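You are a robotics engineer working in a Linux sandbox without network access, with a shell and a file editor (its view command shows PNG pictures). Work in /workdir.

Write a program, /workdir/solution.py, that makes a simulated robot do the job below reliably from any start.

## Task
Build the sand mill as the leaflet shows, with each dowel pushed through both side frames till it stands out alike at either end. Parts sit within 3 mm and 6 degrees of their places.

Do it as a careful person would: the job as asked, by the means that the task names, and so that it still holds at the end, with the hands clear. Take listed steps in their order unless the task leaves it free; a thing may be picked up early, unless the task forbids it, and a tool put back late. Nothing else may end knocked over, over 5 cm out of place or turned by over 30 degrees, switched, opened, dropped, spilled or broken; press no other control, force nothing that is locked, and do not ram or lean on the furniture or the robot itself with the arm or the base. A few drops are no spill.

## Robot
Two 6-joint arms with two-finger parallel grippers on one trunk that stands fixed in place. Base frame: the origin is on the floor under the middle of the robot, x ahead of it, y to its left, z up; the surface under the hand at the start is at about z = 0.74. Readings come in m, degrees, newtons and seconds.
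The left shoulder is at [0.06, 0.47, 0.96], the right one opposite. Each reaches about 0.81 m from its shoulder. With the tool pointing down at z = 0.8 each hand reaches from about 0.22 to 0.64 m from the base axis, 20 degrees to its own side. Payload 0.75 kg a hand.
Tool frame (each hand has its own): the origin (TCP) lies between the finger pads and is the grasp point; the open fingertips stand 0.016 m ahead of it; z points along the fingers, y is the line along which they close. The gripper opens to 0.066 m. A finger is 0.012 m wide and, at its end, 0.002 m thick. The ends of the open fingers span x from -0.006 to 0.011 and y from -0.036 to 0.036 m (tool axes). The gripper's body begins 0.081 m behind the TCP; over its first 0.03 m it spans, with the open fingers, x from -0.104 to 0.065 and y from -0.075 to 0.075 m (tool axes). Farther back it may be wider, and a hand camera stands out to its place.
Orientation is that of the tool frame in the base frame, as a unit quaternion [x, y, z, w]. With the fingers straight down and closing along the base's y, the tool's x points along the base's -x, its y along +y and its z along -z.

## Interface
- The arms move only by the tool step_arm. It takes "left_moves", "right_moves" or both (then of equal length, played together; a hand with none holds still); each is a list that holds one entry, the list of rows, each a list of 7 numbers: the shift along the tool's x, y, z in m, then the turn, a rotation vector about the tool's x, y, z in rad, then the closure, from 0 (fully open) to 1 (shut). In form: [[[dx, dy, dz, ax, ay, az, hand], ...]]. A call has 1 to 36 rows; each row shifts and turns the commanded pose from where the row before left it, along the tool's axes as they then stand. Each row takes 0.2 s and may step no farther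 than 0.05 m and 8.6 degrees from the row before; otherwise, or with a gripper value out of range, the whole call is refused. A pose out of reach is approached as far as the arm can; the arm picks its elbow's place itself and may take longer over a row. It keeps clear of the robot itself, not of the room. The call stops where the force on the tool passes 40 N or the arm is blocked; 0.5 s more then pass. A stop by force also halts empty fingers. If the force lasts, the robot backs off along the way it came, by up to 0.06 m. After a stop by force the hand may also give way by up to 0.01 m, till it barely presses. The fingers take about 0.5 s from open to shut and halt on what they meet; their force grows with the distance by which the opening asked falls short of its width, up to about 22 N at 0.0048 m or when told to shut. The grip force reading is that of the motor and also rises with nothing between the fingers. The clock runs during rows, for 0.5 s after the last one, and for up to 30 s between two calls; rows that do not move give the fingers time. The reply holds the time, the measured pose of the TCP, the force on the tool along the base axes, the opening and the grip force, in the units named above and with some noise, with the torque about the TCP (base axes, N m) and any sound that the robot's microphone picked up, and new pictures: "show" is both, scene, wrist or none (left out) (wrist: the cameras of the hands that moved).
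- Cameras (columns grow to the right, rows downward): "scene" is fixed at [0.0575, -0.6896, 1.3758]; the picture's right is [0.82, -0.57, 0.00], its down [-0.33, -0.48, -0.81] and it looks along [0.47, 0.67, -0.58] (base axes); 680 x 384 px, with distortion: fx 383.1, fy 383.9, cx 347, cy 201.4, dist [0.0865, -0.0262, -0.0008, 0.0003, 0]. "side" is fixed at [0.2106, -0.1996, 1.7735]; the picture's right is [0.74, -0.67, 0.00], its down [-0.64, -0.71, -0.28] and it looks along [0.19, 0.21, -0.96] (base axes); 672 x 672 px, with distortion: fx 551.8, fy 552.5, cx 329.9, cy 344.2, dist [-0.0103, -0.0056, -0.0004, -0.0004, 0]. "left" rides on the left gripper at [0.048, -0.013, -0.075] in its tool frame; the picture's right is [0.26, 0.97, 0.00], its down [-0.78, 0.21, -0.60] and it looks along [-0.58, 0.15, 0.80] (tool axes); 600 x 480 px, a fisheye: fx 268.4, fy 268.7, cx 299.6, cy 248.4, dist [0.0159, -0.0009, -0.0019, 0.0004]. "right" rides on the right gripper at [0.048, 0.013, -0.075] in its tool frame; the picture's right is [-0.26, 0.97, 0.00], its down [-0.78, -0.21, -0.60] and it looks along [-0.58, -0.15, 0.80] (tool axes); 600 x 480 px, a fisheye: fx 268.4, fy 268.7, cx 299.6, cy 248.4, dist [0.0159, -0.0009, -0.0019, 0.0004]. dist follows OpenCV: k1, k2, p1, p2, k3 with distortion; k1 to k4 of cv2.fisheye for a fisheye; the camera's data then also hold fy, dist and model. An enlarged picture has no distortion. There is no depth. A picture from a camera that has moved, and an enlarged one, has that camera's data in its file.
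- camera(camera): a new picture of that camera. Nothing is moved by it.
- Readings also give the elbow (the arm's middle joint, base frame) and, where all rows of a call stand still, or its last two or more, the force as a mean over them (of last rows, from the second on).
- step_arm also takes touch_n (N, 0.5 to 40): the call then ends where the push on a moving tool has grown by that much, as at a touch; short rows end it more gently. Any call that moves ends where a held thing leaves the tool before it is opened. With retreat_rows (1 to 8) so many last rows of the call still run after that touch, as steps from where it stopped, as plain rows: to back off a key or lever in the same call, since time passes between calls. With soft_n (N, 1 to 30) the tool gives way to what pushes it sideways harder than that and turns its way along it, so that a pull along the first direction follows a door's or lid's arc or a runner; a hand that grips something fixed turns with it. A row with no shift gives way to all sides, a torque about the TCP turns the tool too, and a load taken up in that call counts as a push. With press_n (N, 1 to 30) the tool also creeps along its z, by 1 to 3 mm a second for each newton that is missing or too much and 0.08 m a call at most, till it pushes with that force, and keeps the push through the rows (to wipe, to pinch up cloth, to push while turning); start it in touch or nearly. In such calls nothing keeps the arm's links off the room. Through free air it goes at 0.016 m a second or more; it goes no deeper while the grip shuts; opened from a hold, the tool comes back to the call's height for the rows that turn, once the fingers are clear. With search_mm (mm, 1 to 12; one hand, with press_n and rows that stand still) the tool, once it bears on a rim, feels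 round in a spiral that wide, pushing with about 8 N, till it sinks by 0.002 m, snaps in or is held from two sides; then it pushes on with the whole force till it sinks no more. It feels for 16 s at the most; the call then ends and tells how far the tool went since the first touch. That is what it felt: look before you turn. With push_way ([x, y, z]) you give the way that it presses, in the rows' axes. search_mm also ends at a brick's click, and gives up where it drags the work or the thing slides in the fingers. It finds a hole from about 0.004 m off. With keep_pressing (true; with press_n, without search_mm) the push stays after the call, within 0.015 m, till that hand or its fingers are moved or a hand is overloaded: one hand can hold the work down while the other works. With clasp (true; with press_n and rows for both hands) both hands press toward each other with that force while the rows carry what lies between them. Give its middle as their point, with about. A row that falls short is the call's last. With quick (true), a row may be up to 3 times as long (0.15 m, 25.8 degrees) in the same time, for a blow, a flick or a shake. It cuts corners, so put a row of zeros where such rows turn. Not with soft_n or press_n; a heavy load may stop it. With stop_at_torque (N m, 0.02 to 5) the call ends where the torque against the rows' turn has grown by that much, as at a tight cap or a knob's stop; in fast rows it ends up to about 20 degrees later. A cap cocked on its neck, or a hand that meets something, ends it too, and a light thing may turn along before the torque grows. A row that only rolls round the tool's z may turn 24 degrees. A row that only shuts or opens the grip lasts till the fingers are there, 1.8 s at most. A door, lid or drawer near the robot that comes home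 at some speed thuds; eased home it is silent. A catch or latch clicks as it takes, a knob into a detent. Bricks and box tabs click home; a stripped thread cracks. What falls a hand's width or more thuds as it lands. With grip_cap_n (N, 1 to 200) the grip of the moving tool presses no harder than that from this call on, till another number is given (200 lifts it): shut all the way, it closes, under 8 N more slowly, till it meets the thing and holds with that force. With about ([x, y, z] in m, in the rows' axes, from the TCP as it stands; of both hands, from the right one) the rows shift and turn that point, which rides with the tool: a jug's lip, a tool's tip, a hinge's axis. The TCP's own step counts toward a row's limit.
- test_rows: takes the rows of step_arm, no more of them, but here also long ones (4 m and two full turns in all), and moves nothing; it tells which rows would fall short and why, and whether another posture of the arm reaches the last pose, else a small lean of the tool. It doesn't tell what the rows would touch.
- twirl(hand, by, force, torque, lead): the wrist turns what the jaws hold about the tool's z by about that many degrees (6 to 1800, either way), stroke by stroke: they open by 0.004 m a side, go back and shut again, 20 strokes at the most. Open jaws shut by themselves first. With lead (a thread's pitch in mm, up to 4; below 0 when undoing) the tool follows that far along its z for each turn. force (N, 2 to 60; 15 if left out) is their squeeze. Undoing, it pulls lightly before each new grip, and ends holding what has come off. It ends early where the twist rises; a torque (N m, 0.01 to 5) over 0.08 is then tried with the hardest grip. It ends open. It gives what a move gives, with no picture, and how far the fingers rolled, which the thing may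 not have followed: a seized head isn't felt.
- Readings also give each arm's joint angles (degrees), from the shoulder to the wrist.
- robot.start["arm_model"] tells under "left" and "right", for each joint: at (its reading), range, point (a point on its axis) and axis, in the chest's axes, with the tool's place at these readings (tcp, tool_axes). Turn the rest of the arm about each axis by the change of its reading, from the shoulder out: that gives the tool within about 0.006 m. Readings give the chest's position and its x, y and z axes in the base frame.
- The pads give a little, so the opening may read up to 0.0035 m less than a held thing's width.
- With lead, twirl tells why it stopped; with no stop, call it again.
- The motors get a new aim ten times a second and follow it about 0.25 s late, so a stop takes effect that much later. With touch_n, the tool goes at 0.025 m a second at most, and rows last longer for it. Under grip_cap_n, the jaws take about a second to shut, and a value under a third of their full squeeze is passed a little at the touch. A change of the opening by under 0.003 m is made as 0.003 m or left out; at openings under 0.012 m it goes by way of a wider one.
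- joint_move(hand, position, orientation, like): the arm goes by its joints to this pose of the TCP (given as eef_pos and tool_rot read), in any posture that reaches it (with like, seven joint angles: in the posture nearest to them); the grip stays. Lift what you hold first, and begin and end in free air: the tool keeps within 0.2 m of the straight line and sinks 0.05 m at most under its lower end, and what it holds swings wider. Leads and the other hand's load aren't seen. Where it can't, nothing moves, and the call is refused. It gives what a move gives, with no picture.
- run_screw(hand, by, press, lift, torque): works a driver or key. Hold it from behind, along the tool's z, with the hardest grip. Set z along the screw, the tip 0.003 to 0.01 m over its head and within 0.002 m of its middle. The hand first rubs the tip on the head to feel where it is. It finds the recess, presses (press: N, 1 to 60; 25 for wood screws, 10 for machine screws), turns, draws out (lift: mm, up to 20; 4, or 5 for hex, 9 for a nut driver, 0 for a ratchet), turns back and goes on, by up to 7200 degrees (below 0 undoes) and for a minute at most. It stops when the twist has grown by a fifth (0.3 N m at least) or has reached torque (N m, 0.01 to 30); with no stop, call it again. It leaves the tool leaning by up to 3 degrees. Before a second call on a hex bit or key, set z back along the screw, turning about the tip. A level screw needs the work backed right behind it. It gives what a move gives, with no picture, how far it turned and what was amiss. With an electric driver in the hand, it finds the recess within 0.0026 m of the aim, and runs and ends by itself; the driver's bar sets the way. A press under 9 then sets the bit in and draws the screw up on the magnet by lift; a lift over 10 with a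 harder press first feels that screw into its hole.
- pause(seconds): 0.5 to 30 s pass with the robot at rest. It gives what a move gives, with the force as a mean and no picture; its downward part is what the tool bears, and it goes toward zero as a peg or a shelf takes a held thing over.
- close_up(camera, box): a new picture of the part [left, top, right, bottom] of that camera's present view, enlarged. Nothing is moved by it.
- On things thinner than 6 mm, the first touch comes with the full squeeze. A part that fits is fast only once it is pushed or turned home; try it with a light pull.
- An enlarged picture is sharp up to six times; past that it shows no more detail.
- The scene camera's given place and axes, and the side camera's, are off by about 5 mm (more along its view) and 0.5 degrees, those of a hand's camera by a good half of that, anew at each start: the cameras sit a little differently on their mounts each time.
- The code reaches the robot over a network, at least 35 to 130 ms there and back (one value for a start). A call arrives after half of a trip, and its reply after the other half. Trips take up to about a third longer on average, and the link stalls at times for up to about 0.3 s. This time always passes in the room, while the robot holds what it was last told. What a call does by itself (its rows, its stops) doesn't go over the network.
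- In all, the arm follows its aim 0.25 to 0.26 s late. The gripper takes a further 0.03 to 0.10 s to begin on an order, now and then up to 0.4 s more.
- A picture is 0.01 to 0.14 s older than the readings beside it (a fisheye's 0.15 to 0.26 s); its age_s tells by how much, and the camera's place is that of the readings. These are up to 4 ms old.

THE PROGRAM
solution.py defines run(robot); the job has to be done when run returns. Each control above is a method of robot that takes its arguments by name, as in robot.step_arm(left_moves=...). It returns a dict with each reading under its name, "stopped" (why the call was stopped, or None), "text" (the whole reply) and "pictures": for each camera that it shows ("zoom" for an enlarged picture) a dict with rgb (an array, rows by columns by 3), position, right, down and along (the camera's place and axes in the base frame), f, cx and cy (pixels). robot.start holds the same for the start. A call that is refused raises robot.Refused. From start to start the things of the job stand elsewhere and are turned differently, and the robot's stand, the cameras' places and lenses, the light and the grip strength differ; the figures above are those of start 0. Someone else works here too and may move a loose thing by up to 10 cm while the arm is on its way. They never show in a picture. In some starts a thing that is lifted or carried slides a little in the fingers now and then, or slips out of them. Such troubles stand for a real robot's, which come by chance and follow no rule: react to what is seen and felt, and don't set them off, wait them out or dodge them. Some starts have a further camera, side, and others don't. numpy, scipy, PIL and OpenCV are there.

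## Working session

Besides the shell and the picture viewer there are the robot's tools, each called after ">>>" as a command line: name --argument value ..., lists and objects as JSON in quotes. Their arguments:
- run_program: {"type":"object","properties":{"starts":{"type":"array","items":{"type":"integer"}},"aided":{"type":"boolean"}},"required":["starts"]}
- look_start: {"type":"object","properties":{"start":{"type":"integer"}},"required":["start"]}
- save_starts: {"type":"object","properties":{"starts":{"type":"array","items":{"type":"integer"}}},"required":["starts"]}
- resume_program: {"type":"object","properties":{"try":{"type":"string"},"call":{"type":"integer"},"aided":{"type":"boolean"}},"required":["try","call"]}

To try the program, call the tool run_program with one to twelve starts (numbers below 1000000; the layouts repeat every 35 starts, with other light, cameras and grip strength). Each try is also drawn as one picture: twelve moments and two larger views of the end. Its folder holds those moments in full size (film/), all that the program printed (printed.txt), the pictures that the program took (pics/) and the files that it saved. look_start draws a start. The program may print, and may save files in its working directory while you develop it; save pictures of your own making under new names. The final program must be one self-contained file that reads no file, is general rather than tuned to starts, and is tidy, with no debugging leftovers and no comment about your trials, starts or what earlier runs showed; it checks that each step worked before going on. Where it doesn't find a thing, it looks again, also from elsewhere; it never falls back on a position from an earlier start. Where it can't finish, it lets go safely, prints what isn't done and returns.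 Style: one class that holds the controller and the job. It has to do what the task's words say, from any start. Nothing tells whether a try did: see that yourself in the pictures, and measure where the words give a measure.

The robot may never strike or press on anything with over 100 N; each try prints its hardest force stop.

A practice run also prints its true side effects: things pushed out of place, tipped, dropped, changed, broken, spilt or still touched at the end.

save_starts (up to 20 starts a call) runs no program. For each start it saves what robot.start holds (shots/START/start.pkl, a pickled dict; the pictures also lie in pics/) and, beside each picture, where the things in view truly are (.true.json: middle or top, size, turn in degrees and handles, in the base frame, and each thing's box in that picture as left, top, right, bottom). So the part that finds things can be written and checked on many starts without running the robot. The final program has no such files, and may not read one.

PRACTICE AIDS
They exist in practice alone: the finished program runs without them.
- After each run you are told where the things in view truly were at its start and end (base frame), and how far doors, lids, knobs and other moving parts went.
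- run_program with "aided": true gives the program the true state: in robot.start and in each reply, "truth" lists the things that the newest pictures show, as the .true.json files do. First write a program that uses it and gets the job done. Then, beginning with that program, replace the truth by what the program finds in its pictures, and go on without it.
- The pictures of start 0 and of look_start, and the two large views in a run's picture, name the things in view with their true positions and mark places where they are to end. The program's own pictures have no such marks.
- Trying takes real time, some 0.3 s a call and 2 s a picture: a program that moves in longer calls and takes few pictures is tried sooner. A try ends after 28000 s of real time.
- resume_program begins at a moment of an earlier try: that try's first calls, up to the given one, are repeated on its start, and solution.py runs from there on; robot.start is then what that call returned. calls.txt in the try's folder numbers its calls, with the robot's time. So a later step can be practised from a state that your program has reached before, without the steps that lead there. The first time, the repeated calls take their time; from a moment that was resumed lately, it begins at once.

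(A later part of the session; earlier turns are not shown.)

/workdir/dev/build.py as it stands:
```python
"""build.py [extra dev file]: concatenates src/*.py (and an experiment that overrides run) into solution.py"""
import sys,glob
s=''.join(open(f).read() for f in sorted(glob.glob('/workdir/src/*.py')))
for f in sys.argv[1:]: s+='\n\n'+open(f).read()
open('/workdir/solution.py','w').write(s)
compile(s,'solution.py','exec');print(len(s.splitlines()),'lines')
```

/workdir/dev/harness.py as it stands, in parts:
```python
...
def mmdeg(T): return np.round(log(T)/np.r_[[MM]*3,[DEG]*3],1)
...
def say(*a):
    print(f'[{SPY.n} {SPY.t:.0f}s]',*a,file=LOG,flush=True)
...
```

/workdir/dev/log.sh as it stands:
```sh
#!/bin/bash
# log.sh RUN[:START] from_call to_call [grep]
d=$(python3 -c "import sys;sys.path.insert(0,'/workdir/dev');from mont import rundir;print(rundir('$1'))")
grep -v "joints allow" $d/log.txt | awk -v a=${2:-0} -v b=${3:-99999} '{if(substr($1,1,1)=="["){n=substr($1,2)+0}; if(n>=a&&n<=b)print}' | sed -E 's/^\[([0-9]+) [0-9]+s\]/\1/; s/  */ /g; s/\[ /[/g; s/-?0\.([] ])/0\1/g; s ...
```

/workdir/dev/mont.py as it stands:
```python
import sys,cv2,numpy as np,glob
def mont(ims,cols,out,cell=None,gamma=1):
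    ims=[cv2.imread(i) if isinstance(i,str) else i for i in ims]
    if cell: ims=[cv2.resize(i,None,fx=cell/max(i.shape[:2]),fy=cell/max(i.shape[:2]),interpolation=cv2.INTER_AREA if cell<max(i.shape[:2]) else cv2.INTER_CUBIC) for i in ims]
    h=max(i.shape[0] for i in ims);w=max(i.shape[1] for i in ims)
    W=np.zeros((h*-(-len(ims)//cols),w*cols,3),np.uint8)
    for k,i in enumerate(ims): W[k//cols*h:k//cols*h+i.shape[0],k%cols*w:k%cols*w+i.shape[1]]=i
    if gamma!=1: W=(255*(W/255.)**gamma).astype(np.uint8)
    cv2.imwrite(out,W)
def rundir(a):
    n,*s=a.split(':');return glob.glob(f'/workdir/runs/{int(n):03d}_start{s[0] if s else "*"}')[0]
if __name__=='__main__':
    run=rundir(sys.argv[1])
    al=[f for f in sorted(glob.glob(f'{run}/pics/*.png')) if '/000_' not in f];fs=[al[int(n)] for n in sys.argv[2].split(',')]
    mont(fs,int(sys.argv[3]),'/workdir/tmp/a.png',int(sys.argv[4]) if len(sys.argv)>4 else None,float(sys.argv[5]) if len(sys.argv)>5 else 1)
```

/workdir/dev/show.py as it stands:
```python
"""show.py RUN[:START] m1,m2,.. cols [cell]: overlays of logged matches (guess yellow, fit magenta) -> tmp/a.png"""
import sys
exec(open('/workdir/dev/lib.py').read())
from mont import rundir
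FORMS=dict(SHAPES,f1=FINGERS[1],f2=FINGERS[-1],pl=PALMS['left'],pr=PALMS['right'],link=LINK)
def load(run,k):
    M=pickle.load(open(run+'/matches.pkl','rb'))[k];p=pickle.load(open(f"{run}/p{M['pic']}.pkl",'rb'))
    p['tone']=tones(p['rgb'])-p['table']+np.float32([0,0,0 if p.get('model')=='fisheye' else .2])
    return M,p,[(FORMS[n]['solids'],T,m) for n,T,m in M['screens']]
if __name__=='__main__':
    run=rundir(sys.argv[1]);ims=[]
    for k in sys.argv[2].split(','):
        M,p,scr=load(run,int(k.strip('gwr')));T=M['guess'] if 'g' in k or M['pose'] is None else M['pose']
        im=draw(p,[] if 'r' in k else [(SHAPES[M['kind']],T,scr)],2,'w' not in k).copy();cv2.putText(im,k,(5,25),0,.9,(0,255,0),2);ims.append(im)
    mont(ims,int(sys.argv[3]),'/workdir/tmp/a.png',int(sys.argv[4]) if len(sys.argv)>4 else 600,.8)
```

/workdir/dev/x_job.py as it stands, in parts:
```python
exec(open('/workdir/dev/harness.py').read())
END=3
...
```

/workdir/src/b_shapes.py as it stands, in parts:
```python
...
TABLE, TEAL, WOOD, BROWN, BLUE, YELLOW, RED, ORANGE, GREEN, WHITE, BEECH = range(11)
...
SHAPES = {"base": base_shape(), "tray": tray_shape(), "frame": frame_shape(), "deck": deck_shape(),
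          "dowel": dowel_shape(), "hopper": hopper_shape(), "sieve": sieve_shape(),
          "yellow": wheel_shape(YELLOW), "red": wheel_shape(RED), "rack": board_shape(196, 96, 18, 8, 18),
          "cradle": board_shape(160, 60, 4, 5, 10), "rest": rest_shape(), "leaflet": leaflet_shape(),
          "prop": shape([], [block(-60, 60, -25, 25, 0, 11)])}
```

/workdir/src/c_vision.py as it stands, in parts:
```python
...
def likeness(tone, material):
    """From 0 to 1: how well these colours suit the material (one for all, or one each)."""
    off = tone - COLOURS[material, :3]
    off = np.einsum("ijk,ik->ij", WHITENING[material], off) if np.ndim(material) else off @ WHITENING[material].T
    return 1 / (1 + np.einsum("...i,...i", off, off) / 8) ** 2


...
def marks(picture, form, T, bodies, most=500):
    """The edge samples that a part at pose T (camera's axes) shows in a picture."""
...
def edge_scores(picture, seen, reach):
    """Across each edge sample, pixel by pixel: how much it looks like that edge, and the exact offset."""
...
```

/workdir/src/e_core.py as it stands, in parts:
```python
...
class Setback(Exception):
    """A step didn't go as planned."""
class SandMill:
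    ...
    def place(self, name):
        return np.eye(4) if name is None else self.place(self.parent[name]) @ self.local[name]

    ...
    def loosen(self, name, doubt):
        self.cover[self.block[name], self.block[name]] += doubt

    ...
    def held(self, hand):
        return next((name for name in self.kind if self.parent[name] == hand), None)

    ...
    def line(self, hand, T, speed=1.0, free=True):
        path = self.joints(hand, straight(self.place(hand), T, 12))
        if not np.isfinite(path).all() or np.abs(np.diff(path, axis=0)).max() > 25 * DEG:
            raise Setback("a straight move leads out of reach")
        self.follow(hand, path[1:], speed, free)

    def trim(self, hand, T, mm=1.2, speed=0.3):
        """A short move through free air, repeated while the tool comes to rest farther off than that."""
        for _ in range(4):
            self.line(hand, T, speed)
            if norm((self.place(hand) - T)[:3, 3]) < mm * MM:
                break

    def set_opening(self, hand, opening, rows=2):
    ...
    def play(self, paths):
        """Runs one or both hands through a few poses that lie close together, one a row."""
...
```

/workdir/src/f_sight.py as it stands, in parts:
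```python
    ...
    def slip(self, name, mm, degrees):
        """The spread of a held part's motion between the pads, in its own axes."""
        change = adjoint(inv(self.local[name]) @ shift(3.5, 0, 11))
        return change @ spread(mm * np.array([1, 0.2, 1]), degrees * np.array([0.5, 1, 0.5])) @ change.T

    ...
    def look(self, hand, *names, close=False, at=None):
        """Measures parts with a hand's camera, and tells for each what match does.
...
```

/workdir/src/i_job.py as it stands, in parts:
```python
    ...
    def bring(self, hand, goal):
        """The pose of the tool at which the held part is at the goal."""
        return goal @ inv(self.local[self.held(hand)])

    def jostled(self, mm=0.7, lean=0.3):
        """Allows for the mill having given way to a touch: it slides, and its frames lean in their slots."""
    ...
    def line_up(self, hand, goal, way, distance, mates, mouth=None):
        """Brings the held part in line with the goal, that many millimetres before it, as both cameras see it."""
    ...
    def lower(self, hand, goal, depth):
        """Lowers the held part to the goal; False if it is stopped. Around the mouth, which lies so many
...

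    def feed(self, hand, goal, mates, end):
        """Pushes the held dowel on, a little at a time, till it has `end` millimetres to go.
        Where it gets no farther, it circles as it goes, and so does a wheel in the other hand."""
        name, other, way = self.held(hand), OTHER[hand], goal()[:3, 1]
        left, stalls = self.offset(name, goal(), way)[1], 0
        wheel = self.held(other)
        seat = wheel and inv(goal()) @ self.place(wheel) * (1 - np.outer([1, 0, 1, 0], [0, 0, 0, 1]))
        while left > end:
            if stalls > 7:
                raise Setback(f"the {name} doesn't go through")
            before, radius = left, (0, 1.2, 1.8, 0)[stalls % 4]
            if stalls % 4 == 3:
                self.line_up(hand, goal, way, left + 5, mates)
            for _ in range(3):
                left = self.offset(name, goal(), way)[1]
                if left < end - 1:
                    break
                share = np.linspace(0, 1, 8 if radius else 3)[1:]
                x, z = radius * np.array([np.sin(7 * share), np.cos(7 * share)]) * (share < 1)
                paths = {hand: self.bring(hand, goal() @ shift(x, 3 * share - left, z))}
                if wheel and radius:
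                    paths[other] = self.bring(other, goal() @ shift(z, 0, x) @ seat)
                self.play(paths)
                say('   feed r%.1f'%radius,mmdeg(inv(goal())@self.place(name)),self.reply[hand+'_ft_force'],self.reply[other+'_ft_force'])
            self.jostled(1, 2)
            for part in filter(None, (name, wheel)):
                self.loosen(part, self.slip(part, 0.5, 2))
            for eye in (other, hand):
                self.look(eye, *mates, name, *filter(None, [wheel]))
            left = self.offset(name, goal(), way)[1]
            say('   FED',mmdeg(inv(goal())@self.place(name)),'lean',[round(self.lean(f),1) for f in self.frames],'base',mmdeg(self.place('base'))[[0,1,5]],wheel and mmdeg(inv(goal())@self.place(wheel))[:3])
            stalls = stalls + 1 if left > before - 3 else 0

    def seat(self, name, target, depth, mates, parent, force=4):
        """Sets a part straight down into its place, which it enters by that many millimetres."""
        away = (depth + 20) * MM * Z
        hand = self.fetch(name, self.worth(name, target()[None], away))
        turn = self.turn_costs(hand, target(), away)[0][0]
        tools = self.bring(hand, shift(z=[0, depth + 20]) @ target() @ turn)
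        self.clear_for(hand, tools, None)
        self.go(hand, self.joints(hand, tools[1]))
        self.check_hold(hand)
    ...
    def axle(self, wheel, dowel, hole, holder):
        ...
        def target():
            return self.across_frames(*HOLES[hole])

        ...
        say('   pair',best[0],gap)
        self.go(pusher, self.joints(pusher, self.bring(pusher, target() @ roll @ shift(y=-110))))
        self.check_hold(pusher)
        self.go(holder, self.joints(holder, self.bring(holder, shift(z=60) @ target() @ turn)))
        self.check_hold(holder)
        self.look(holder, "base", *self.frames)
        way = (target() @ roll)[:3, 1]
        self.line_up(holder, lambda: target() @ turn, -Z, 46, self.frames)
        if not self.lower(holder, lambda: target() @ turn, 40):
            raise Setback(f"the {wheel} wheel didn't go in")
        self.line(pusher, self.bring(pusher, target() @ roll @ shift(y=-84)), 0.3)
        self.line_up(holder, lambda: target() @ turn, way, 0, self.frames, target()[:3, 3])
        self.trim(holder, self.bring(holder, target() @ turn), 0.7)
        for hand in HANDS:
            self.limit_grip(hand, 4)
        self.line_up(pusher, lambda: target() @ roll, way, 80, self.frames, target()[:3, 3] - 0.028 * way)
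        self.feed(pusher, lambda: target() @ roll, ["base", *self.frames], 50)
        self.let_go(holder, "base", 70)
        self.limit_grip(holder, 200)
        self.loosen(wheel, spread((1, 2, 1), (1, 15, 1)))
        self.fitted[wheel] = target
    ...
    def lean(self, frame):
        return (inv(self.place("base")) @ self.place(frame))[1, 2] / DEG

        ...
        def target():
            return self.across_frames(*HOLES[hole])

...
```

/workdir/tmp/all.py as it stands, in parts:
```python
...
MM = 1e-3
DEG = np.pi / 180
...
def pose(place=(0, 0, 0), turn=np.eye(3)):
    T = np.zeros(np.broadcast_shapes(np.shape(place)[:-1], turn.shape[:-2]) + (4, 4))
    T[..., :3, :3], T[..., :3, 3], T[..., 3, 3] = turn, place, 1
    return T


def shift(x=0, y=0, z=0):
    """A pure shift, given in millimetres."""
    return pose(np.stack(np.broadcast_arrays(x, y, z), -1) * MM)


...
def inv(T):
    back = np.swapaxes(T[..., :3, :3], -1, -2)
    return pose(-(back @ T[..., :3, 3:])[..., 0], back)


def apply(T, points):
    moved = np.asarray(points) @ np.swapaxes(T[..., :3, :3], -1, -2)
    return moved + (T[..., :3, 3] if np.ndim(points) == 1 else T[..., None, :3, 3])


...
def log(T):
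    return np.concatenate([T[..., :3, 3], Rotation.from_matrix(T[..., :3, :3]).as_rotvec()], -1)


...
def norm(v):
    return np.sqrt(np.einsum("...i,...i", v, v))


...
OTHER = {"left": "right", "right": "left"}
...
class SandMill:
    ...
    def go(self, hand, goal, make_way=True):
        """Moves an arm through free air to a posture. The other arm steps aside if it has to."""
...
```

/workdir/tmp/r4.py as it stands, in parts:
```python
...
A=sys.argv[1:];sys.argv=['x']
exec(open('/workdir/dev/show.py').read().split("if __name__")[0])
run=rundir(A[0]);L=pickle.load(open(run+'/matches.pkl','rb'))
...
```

```bash
cd /workdir && python3 - <<'EOF'
import sys;sys.path.insert(0,'/workdir/dev');from sub import *
f='/workdir/src/i_job.py'
cut(f,'    def feed(','    def seat(','''    def feed(self, hand, goal, mates, end):
        """Pushes the held dowel on, a little at a time, till it has `end` millimetres to go. The hand only leads
        the dowel's rear end. Where it gets no farther, it circles as it goes, and so does a wheel in the other hand."""
        name, other, way = self.held(hand), OTHER[hand], goal()[:3, 1]
        wheel, turn = self.held(other), (inv(goal()) @ self.place(hand))[:3, :3]

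        def to_go():
            return (goal() - self.place(name))[:3, 3] @ way / MM

        stalls = 0
        while to_go() > end:
            if stalls > 7:
                raise Setback(f"the {name} doesn't go through")
            before, radius = to_go(), (0, 1.2, 1.8, 0)[stalls % 4]
            if stalls % 4 == 3:
                self.line_up(hand, goal, way, before + 5, mates)
            hold = shift(y=-40) @ pose(turn=turn) @ pose(-apply(self.local[name], -0.04 * Y))
            for _ in range(3):
                if to_go() < end - 1:
                    break
                if radius:
                    share = np.linspace(0, 1, 9)[1:]
                    x, z = radius * np.array([np.sin(7 * share), np.cos(7 * share)])
                    paths = {hand: goal() @ shift(x, 3 * share - to_go(), z) @ hold}
                    if wheel:
                        middle = (goal() - self.place(wheel))[:3, 3]
                        paths[other] = pose(middle - middle @ way * way) @ shift(z=2 * x * (1 - share)) @ self.place(other)
                    self.play(paths)
                else:
                    self.line(hand, goal() @ shift(y=3.5 - to_go()) @ hold, 0.12, False)
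                say('   feed r%.1f'%radius,mmdeg(inv(goal())@self.place(name)@shift(y=-40))+[0,40,0,0,0,0],self.reply[hand+'_ft_force'],self.reply[other+'_ft_force'])
            self.jostled(1, 2)
            for part in filter(None, (name, wheel)):
                self.loosen(part, self.slip(part, 0.5, 2))
            for eye in (other, hand):
                self.look(eye, *mates, name)
            say('   FED',mmdeg(inv(goal())@self.place(name)),'lean',[round(self.lean(f),1) for f in self.frames],'base',mmdeg(self.place('base'))[[0,1,5]])
            stalls = stalls + 1 if to_go() > before - 3 else 0

''')
sub(f,'''            for part in filter(None, (name, wheel)):
                self.loosen(part, self.slip(part, 0.5, 2))
''','''            self.loosen(name, self.slip(name, 0.5, 2))
''')
cut(f,'        if not self.lower(holder, lambda','        self.trim(holder','''        self.lower(holder, lambda: shift(z=26) @ target() @ turn, 14)
        self.line(pusher, self.bring(pusher, target() @ roll @ shift(y=-88)), 0.3)
        self.loosen(wheel, self.slip(wheel, 1, 2))
        for eye in (pusher, holder):
            self.look(eye, *self.frames, wheel, at=self.place(wheel)[:3, 3])
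        if not self.lower(holder, lambda: target() @ turn, 40):
            raise Setback(f"the {wheel} wheel didn't go in")
        for _ in range(2):
            self.loosen(wheel, self.slip(wheel, 0.2, 1))
            self.look(holder, *self.frames, wheel)
            self.trim(holder, self.bring(holder, target() @ turn), 0.7)
@@''')
sub(f,'''@@        self.trim(holder, self.bring(holder, target() @ turn), 0.7)
''','')
sub('src/e_core.py','''        """A short move through free air, repeated while the tool comes to rest farther off than that."""
        for _ in range(4):
            self.line(hand, T, speed)
            if norm((self.place(hand) - T)[:3, 3]) < mm * MM:
                break
''','''        """A short move through free air, repeated while the tool comes to rest farther off than that."""
        for _ in range(4):
            if norm((self.place(hand) - T)[:3, 3]) > mm * MM or norm(log(inv(T) @ self.place(hand))[3:]) > mm * DEG:
                self.line(hand, T, speed)
''')
EOF
python3 dev/build.py dev/x_job.py
```

```text
1782 lines
```

>>> run_program --starts '[38,73]' --aided true

```text
start 38: the program ran to its end; ended at 275 s after 170 calls; force stops 0; side effects: sand mill yellow wheel is still touched; sand mill dowel is still touched; picture: runs/032_start38/film.png
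truly, at the start (base frame, m): mill base middle [0.363, -0.075, 0.749], turned -1.0 degrees; catch tray middle [0.322, 0.147, 0.753], turned 10.0 degrees; side frame middle [0.616, 0.26, 0.836], turned -89.0 degrees; side frame middle [0.562, 0.259, 0.836], turned -89.0 degrees; paddle wheel middle [0.442, 0.037, 0.768], turned -67.0 degrees; paddle wheel middle [0.568, -0.096, 0.768], turned 69.0 degrees; dowel middle [0.269, -0.219, 0.755], turned -75.0 degrees; dowel middle [0.28, -0.261, 0.755], turned -75.0 degrees; dowel middle [0.292, -0.304, 0.755], turned -75.0 degrees; dowel middle [0.303, -0.346, 0.755], turned -75.0 degrees; top deck middle [0.524, -0.309, 0.755], turned -69.0 degrees; sand hopper middle [0.364, 0.425, 0.762], turned -180.0 degrees; sand sieve middle [0.441, 0.375, 0.75], turned -111.0 degrees; wheel cradle middle [0.405, -0.27, 0.745], turned -90.0 degrees; dowel rest middle [0.286, -0.282, 0.748], turned -75.0 degrees; deck rest middle [0.524, -0.309, 0.746], turned -69.0 degrees
truly, at the end (base frame, m): mill base middle [0.363, -0.074, 0.749], turned -1.0 degrees; catch tray middle [0.322, 0.147, 0.753], turned 10.0 degrees; side frame middle [0.363, -0.091, 0.836], turned -1.0 degrees; side frame middle [0.363, -0.049, 0.836], turned -1.0 degrees; paddle wheel middle [0.386, -0.074, 0.874], turned 0.0 degrees; paddle wheel middle [0.568, -0.096, 0.768], turned 69.0 degrees; dowel middle [0.387, 0.037, 0.81], turned 11.0 degrees; dowel middle [0.28, -0.262, 0.755], turned -75.0 degrees; dowel middle [0.292, -0.304, 0.755], turned -75.0 degrees; dowel middle [0.303, -0.347, 0.755], turned -75.0 degrees; top deck middle [0.524, -0.309, 0.755], turned -69.0 degrees; sand hopper middle [0.364, 0.425, 0.762], turned -180.0 degrees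; sand sieve middle [0.441, 0.375, 0.75], turned -111.0 degrees; wheel cradle middle [0.405, -0.27, 0.745], turned -90.0 degrees; frame rack middle [0.588, 0.26, 0.749], turned -89.0 degrees; dowel rest middle [0.286, -0.282, 0.748], turned -75.0 degrees
saved init call 10 t 30.9
saved wheels call 18 t 41.5
saved yellow call 38 t 69.7
saved f1 call 76 t 121.3
saved f2 call 120 t 186.9
FAILED Setback('the right arm fell short')

start 73: the program ran to its end; ended at 413 s after 301 calls; force stops 0; side effects: sand mill dowel is still touched; picture: runs/032_start73/film.png
truly, at the start (base frame, m): mill base middle [0.363, -0.075, 0.749], turned -1.0 degrees; catch tray middle [0.322, 0.147, 0.753], turned 10.0 degrees; side frame middle [0.616, 0.261, 0.836], turned -89.0 degrees; side frame middle [0.562, 0.259, 0.836], turned -89.0 degrees; paddle wheel middle [0.441, 0.037, 0.768], turned -67.0 degrees; paddle wheel middle [0.568, -0.096, 0.768], turned 69.0 degrees; dowel middle [0.269, -0.219, 0.755], turned -75.0 degrees; dowel middle [0.28, -0.261, 0.755], turned -75.0 degrees; dowel middle [0.292, -0.304, 0.755], turned -75.0 degrees; dowel middle [0.303, -0.346, 0.755], turned -75.0 degrees; top deck middle [0.524, -0.309, 0.755], turned -69.0 degrees; sand hopper middle [0.364, 0.425, 0.762], turned -180.0 degrees; sand sieve middle [0.441, 0.375, 0.75], turned -111.0 degrees; dowel rest middle [0.286, -0.282, 0.748], turned -75.0 degrees; wheel cradle middle [0.405, -0.27, 0.745], turned -90.0 degrees; deck rest middle [0.524, -0.309, 0.746], turned -69.0 degrees
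truly, at the end (base frame, m): mill base middle [0.369, -0.091, 0.749], turned -7.0 degrees; catch tray middle [0.322, 0.147, 0.753], turned 10.0 degrees; side frame middle [0.366, -0.121, 0.836], turned -7.0 degrees; side frame middle [0.371, -0.072, 0.836], turned -7.0 degrees; paddle wheel middle [0.393, -0.098, 0.811], turned 174.0 degrees; paddle wheel middle [0.568, -0.096, 0.768], turned 69.0 degrees; dowel middle [0.396, -0.061, 0.812], turned 176.0 degrees; dowel middle [0.28, -0.261, 0.755], turned -75.0 degrees; dowel middle [0.292, -0.304, 0.755], turned -75.0 degrees; dowel middle [0.303, -0.346, 0.755], turned -75.0 degrees; top deck middle [0.524, -0.309, 0.755], turned -69.0 degrees; sand hopper middle [0.364, 0.425, 0.762], turned -180.0 degrees; sand sieve middle [0.441, 0.375, 0.75], turned -111.0 degrees; wheel cradle middle [0.405, -0.27, 0.745], turned -90.0 degrees; dowel rest middle [0.286, -0.282, 0.748], turned -75.0 degrees; deck rest middle [0.524, -0.309, 0.746], turned -69.0 degrees
saved init call 11 t 31.7
saved wheels call 19 t 40.6
saved yellow call 39 t 73.5
saved f1 call 76 t 126.6
saved f2 call 123 t 199.8
FAILED Setback("the dowel 1 doesn't go through")
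```

```bash
cd /workdir && dev/log.sh 32:38 160 9999 | tail -22; echo; dev/log.sh 32:73 170 9999 'feed|FED|lined|trim|let_go|lower|False|WIDE|TRUTH|STATUS' | grep -v "base: False" | sed 's/\] \[/][/g' | head -75
```

```text
160 check_hold right 2 3
161 m72 p58 r yellow 0.75/0.56 n78 s0 [0.3 0.5 0.3 0.2 -0.3 -0.2]
161 pair 0.63 0.03
164 check_hold left
165 m73 p59 l dowel 1 0.95/0.77 n90 s9 [3.9 0.9 0.5 0.6 0 -4. ]
167 check_hold right
168 m74 p60 r yellow WIDE 0.75/0.65 n92 s2 [-3. -0.6 3. -1.3 11.9 1.4]
169 m75 p61 r base 0.36/0.25 n88 s1 [0.7 0.2 0 0 -0.1 -0.1]
169 m76 p61 r frame 1 WIDE 0.65/0.47 n151 s7 [-0.3 0.9 0.5 -5.2 0.4 0.1]
169 m77 p61 r frame 2 0.59/0.47 n149 s3 [0.6 -0.1 0.4 -0.1 0.1 0.1]
169 line_up right 46 ['frame 1', 'frame 2']
170 Traceback (most recent call last):
<run_path>.Setback: the right arm fell short

170 m79 p62 r frame 1 WIDE 0.83/0.63 n174 s5 [0.1 0.6 0.6 -4.6 0.3 0 ]
172 m82 p63 l frame 2 WIDE 0.90/0.83 n280 s2 [-2. -0.7 -0.7 -1.7 0.3 -0.3]
173 m84 p64 r frame 1 WIDE 0.87/0.77 n252 s5 [0.3 -1.2 -0.9 4.4 -0.3 0 ]
173 lined up 2.75 ((4.77), (47.64))
176 lined up 1.72 ((2.10), (45.37))
179 lined up 1.02 ((1.07), (46.64))
180 lower 17.0 -> 17.0 aside 0.6 [0.7, 0.8, 1.1]
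181 lower 14.0 -> 14.3 aside 0.9 [0.4, -0.3, 0.1]
182 lower 11.3 -> 11.5 aside 1.0 [0.0, 0.2, 0.7]
183 lower 8.5 -> 8.6 aside 0.4 [1.3, 1.6, -0.2]
184 lower 0.0 -> -1.0 aside 0.3 [0.5, 0.4, 0.7]
189 lower 11.1 -> 9.3 aside 0.7 [0.4, 0.8, 1.1]
190 lower 0.0 -> -0.1 aside 0.9 [0.1, -0.1, 0.3]
191 trim right [-0.1 -0.5 0.4 0.4 0.5 0 ] -> [-0.1 -0.5 0.4 0.4 0.5 0 ]
196 trim right [0 -0.5 0.4 0.4 0.6 0 ] -> [0.4 0.3 -0.6 -0.1 0.1 -0.1]
202 m116 p74 r dowel 1 WIDE 0.93/0.86 n68 s0 [-1.4 -4.2 1.2 2. 0 2.7]
204 m122 p76 l dowel 1 WIDE 0.93/0.75 n96 s0 [0.9 4.5 -0.6 -1.4 0 -2.3]
205 m123 p77 lz frame 1 WIDE 0.88/0.49 n36 s0 [-0.8 0.3 -0.7 0.1 0.2 -0.2]
205 lined up 0.51 ((1.77), (81.36))
207 m128 p78 r dowel 1 WIDE 0.89/0.59 n72 s1 [1. -5.9 -0.7 2.8 -0.3 3.5]
209 m134 p80 l dowel 1 WIDE 0.95/0.89 n95 s1 [0 6.2 0 -2.7 -0.2 -3.1]
210 lined up 0.54 ((0.72), (79.78))
211 feed r0.0 [0 -76.6 -0.2 0.3 -0.2 -0.1][-2.4, 1.7, 1.9][1.4, 1.2, -1.4]
212 feed r0.0 [0.4 -73.5 -0.5 0.3 -0.1 -0.2][-2.2, 0.4, 1.6][1.2, 1.1, 0.3]
213 feed r0.0 [0 -70.2 -1. 0.3 -0.2 -0.1][-1.2, 1.9, 1.8][0.9, 1.7, -0.6]
215 FED [1.1 -71.4 -1. 0.6 -0.1 1.3] lean [(0.0), (-0.8)] base [363.4 -74.6 -0.7]
216 feed r0.0 [0.2 -68. -0.6 0.2 -0.4 0.6][0.7, -0.3, -2.4][1.0, 1.3, -1.6]
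217 feed r0.0 [0.7 -64.7 -0.5 0.3 -0.6 0.7][-2.1, 1.5, 0.5][1.2, 1.2, -0.6]
218 feed r0.0 [0.8 -62.7 -1.6 0.3 -0.5 0.7][-2.7, 2.6, 0.9][0.6, 0.5, -0.2]
220 FED [0.1 -63.1 -0.6 0.4 -0.5 0 ] lean [(0.1), (-1.3)] base [363.4 -74.7 -0.7]
221 feed r0.0 [0.8 -62.3 -2.3 0.3 -0.4 0 ][-2.8, 3.4, 1.2][0.0, -0.2, -0.9]
222 feed r0.0 [0.4 -61.5 -2.6 0.1 -0.6 0 ][-0.7, 2.4, -0.8][0.8, 0.3, -1.3]
223 feed r0.0 [-1. -58.5 -1.2 0.3 -0.5 0 ][-1.8, 2.4, 0.6][1.1, -0.2, -1.1]
224 m156 p86 r frame 2 WIDE 0.59/0.45 n123 s1 [0.9 -0.5 1. 1. 0.4 0.1]
225 FED [0.4 -59.4 -0.1 -0.1 -0.6 0.8] lean [(0.1), (-2.4)] base [363.9 -74.8 -0.7]
226 feed r0.0 [1. -56.6 -1.3 0.5 -0.6 0.3][-2.8, 2.4, 1.2][1.3, 0.2, -1.2]
227 feed r0.0 [0.5 -54.1 -0.9 0.4 -0.5 0.1][-1.5, 1.5, 0.7][0.3, 0.2, -1.1]
228 feed r0.0 [0.3 -51.9 -1.3 0.5 -0.5 0 ][-2.8, 2.5, 1.1][1.3, 0.3, -0.9]
230 FED [-0.1 -52.1 -0.6 0.9 -0.7 0.7] lean [(0.0), (-2.4)] base [364. -74.7 -0.8]
231 feed r0.0 [0.2 -48.9 -1.2 1. -0.8 0.8][-1.7, 1.8, 1.4][0.1, 0.7, -0.7]
233 FED [-0.4 -48.9 -0.6 1. -0.8 0.6] lean [(0.0), (-2.4)] base [363.9 -74.6 -0.7]
233 let_go right base 70
237 feed r0.0 [0.1 -44.8 -0.5 1.1 -0.8 0.1][-2.7, 2.4, 2.2][-0.5, -1.1, -0.4]
238 feed r0.0 [-0.5 -40.2 0.1 0.9 -0.8 0.5][-1.4, 1.6, 0.9][-1.3, 0.3, -0.8]
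239 feed r0.0 [0.8 -37. -0.4 1. -0.7 0.2][-2.7, 2.5, 0.7][-0.3, -0.2, -0.8]
241 m184 p93 l frame 2 WIDE 0.91/0.85 n309 s2 [-0.1 0 -2.4 0.1 -0.8 0.1]
241 FED [-1.1 -39.7 -0.2 0.9 -1. -2. ] lean [(-3.3), (-3.4)] base [363.9 -74.9 -0.8]
242 feed r0.0 [-1.1 -36.9 -1.8 0.4 -0.8 -1. ][0.1, 0.7, 1.4][-0.9, -0.6, -0.7]
243 feed r0.0 [0 -34.7 -2.2 0.3 -1.1 -0.9][-2.5, 2.0, 0.9][-0.1, -1.0, 0.1]
244 feed r0.0 [-1.3 -33.1 -2. 0.3 -1.3 -0.9][-1.2, 2.3, 0.4][0.7, -0.2, -0.9]
245 m188 p94 r frame 2 WIDE 0.76/0.61 n204 s1 [-0.8 -0.1 1.5 0.5 -0.3 -0.1]
246 FED [-0.2 -35.8 -0.4 -0.2 -1.5 -0.6] lean [(-3.2), (-3.9)] base [364.7 -76.7 -1.4]
247 feed r0.0 [-1.2 -33. -2. 0.4 -1.5 -0.9][-2.5, 3.9, 1.8][-0.6, -1.4, -0.2]
248 feed r0.0 [-2. -30.4 -3. 0.7 -1.1 -0.3][-1.4, 1.8, 0.6][-0.2, -0.4, 0.8]
249 feed r0.0 [-2.3 -29.5 -3.5 0.5 -1.2 -0.8][-3.3, 3.4, 0.0][0.4, 0.4, 0.1]
250 m195 p96 r frame 1 WIDE 0.80/0.62 n351 s6 [1.7 -5.1 0.1 0.1 -0.1 -1.8]
250 m196 p96 r frame 2 WIDE 0.74/0.57 n199 s5 [2.3 -4. 0.8 0.1 -0.1 -1.8]
251 m198 p97 l base WIDE 0.70/0.51 n43 s1 [1.1 -3.2 -0.3 0 -0.1 -1.5]
251 FED [-1. -36. 0 -0.3 -1.1 0.7] lean [(-3.2), (-4.1)] base [366.3 -81.3 -2.9]
252 feed r1.2 [-0.6 -34.2 -1.5 1.1 -1. 0.4][-0.6, 1.1, 1.0][-0.3, -0.4, -0.1]
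253 feed r1.2 [-1.8 -32.4 -2. 1.1 -0.7 0.7][-0.9, 1.3, 1.4][-1.2, 0.0, -0.3]
254 feed r1.2 [-2.4 -30.5 -2.3 1.3 -0.7 0.7][-1.4, 1.9, 1.0][0.2, 0.0, -0.3]
256 FED [-0.9 -35.9 0.2 -1. -1. 0.3] lean [(-3.1), (-3.9)] base [367.9 -85.9 -4.6]
257 feed r1.8 [-1.2 -34. -2. 0.4 -1. -0.8][0.0, 1.8, 1.7][0.7, 1.2, -0.9]
258 feed r1.8 [-1.3 -33.2 -2.8 0.2 -1.1 -0.8][-2.7, 4.7, 2.5][0.1, 0.9, 0.6]
259 feed r1.8 [-1.7 -32.1 -2.4 0.2 -0.9 -0.7][0.3, 2.4, 0.9][-0.1, 0.4, -0.4]
261 FED [-1. -35.9 0.3 -0.4 -0.9 1.3] lean [(-3.1), (-4.0)] base [369.5 -88.8 -5.8]
263 m220 p102 r frame 2 WIDE 0.83/0.54 n197 s3 [1.4 0.4 -0.3 -2.8 0.4 0.1]
264 lined up 1.83 ((2.55), (37.51))
266 m227 p104 r frame 1 WIDE 0.89/0.82 n280 s1 [-0.4 1.3 -0.4 0 -0.1 0.9]
266 m228 p104 r frame 2 WIDE 0.72/0.57 n220 s7 [3.6 1.4 -1.6 -1.8 2.9 0.7]
267 m232 p105 l frame 2 WIDE 0.92/0.88 n329 s7 [-4.5 0 1.4 0 -3.2 0.2]
267 lined up 1.16 ((1.69), (38.22))
269 m236 p106 r frame 2 WIDE 0.75/0.58 n208 s1 [-0.9 0.5 1. -1. -1.3 0.1]
270 lined up 1.29 ((1.10), (39.09))
```

```bash
cd /workdir && dev/log.sh 32:73 202 210 | head -30; python3 dev/show.py 32:73 128,131,134,137w,128g,134g 3 640
```

```text
202 m114 p74 r frame 1 0.84/0.65 n250 s0 [0.1 0.1 0.1 0 0 0 ]
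202 m115 p74 r frame 2 0.65/0.45 n159 s0 [0.1 0 0.1 0 0 0 ]
202 m116 p74 r dowel 1 WIDE 0.93/0.86 n68 s0 [-1.4 -4.2 1.2 2. 0 2.7]
203 m117 p75 rz frame 1: None
203 m118 p75 rz frame 2 0.46/0.32 n80 s7 [0.4 0.3 0.1 0.1 -0.2 0.1]
203 m119 p75 rz dowel 1 0.81/0.37 n20 s3 [0.1 -0.2 -0.7 -0.4 -0.1 -0.2]
204 m120 p76 l frame 1 0.86/0.58 n84 s5 [-0.1 -0.8 0.6 -0.2 0 0 ]
204 m121 p76 l frame 2 0.91/0.83 n296 s6 [-0.2 0.2 -0.4 -0.1 0 0 ]
204 m122 p76 l dowel 1 WIDE 0.93/0.75 n96 s0 [0.9 4.5 -0.6 -1.4 0 -2.3]
205 m123 p77 lz frame 1 WIDE 0.88/0.49 n36 s0 [-0.8 0.3 -0.7 0.1 0.2 -0.2]
205 m124 p77 lz frame 2 0.94/0.85 n156 s12 [-0.4 0.4 -0.3 0.2 0 0 ]
205 m125 p77 lz dowel 1 0.83/0.66 n55 s3 [-0.6 -0.8 0.5 -0.1 0 -0.6]
205 lined up 0.51 ((1.77), (81.36))
207 m126 p78 r frame 1 0.83/0.66 n252 s4 [0.3 -0.2 0.4 0 0 0.3]
207 m127 p78 r frame 2 0.65/0.53 n158 s1 [-0.1 0.1 0 0 0 0 ]
207 m128 p78 r dowel 1 WIDE 0.89/0.59 n72 s1 [1. -5.9 -0.7 2.8 -0.3 3.5]
208 m129 p79 rz frame 1: None
208 m130 p79 rz frame 2 0.54/0.38 n66 s2 [0.1 0.2 0.1 0 -0.1 0.1]
208 m131 p79 rz dowel 1 0.76/0.34 n23 s2 [-0.3 0.3 0.1 0 0 0.1]
209 m132 p80 l frame 1 0.93/0.67 n52 s1 [0.3 0.1 0.1 0 -0.1 0 ]
209 m133 p80 l frame 2 0.91/0.83 n296 s1 [0 0.2 -0.1 0 0 0 ]
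209 m134 p80 l dowel 1 WIDE 0.95/0.89 n95 s1 [0 6.2 0 -2.7 -0.2 -3.1]
210 m135 p81 lz frame 1 0.83/0.47 n37 s3 [-0.3 0.3 0 0 0.1 0 ]
210 m136 p81 lz frame 2 0.94/0.86 n154 s5 [-0.2 0.4 -0.1 0.1 0 0 ]
210 m137 p81 lz dowel 1 0.87/0.73 n55 s3 [-0.5 -0.6 0.5 -0.1 0 -0.5]
210 lined up 0.54 ((0.72), (79.78))
```

View /workdir/tmp/a.png

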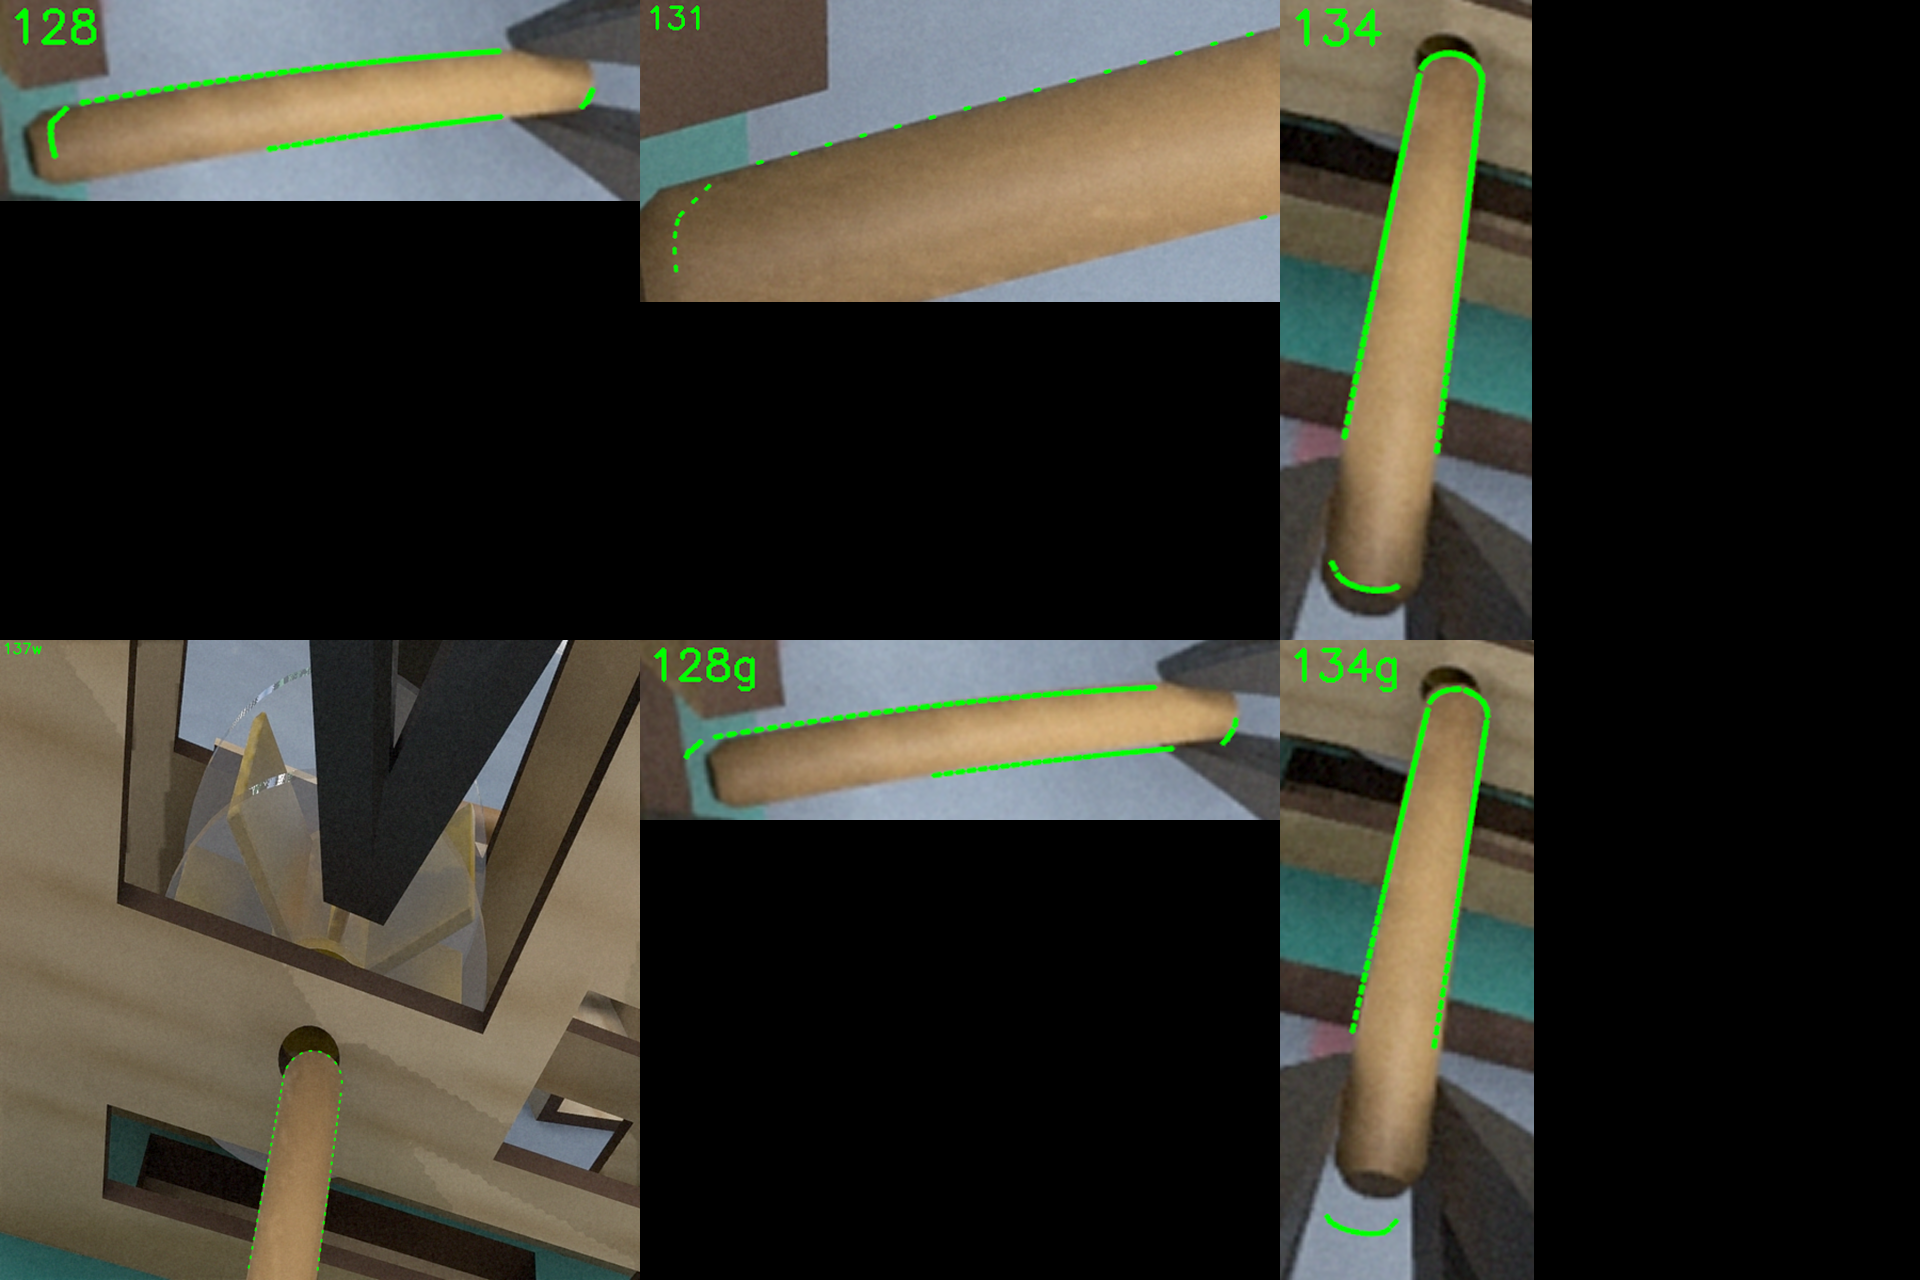

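```bash
cd /workdir && cat > tmp/r5.py <<'EOF'
import sys
sys.argv=['x']
exec(open('/workdir/dev/show.py').read().split("if __name__")[0])
run=rundir('32:73');ims=[]
for k,end in((128,1),(134,-1),(134,1)):
    M,p,scr=load(run,k);s=marks(p,SHAPES['dowel'],M['pose'],scr)
    sel=np.flatnonzero(s['point'][:,1]*end>.047);sc,off=edge_scores(p,s,12);i=sel[len(sel)//2]
    print(k,len(sel),'score',sc[i].round(2))
    line=s['pixel'][i]+np.arange(-12,13,2)[:,None]*s['normal'][i];t=p['tone'][line[:,1].round().astype(int),line[:,0].round().astype(int)]
    print(t.T.round(2));print(likeness(t,BEECH).round(2));print(likeness(t,BROWN).round(2))
    c=s['pixel'][i].astype(int);ims.append(cv2.resize(p['rgb'][c[1]-25:c[1]+25,c[0]-25:c[0]+25,::-1],None,fx=10,fy=10,interpolation=cv2.INTER_CUBIC))
mont(ims,3,'/workdir/tmp/a.png',500,.8)
EOF
python3 tmp/r5.py
```

```text
128 7 score [0.   0.   0.3  0.   0.   0.12 0.   0.   0.42 0.   0.   0.   0.72 0.   0.   0.   0.   0.99 0.   0.   0.4  0.   0.   0.   0.  ]
[[ 0.34  0.34  0.33  0.34  0.34  0.32  0.34  0.33  0.32  0.18 -0.21 -0.29 -0.27]
 [-0.44 -0.45 -0.45 -0.45 -0.47 -0.45 -0.48 -0.51 -0.52 -0.46 -0.16 -0.13 -0.14]
 [-0.52 -0.57 -0.56 -0.6  -0.67 -0.62 -0.74 -0.77 -0.95 -1.54 -0.88 -0.54 -0.58]]
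[0.8  0.81 0.82 0.76 0.77 0.78 0.71 0.63 0.46 0.07 0.01 0.   0.  ]
[0.58 0.58 0.57 0.61 0.58 0.6  0.58 0.46 0.44 0.2  0.06 0.03 0.04]
134 8 score [0.52 0.   0.   0.56 0.   0.   0.   0.   0.   0.   0.   0.   0.99 0.   0.   0.   0.   0.   0.   0.   0.16 0.   0.   0.   0.  ]
[[ 0.34  0.33  0.33  0.33  0.34  0.35  0.29  0.31  0.25  0.17  0.08  0.01 -0.01]
 [-0.42 -0.39 -0.41 -0.46 -0.46 -0.41 -0.41 -0.26 -0.25 -0.12 -0.05 -0.01 -0.01]
 [-0.4  -0.42 -0.47 -0.51 -0.52 -0.58 -0.98 -1.39 -1.25 -1.16 -0.72 -0.12 -0.15]]
[0.75 0.61 0.68 0.88 0.85 0.58 0.42 0.09 0.12 0.05 0.04 0.02 0.02]
[0.53 0.59 0.6  0.51 0.54 0.69 0.76 0.69 0.83 0.63 0.4  0.17 0.17]Traceback (most recent call last):
  File "/workdir/tmp/r5.py", line 7, in <module>
    sel=np.flatnonzero(s['point'][:,1]*end>.047);sc,off=edge_scores(p,s,12);i=sel[len(sel)//2]
                                                                              ~~~^^^^^^^^^^^^^
IndexError: index 0 is out of bounds for axis 0 with size 0
```

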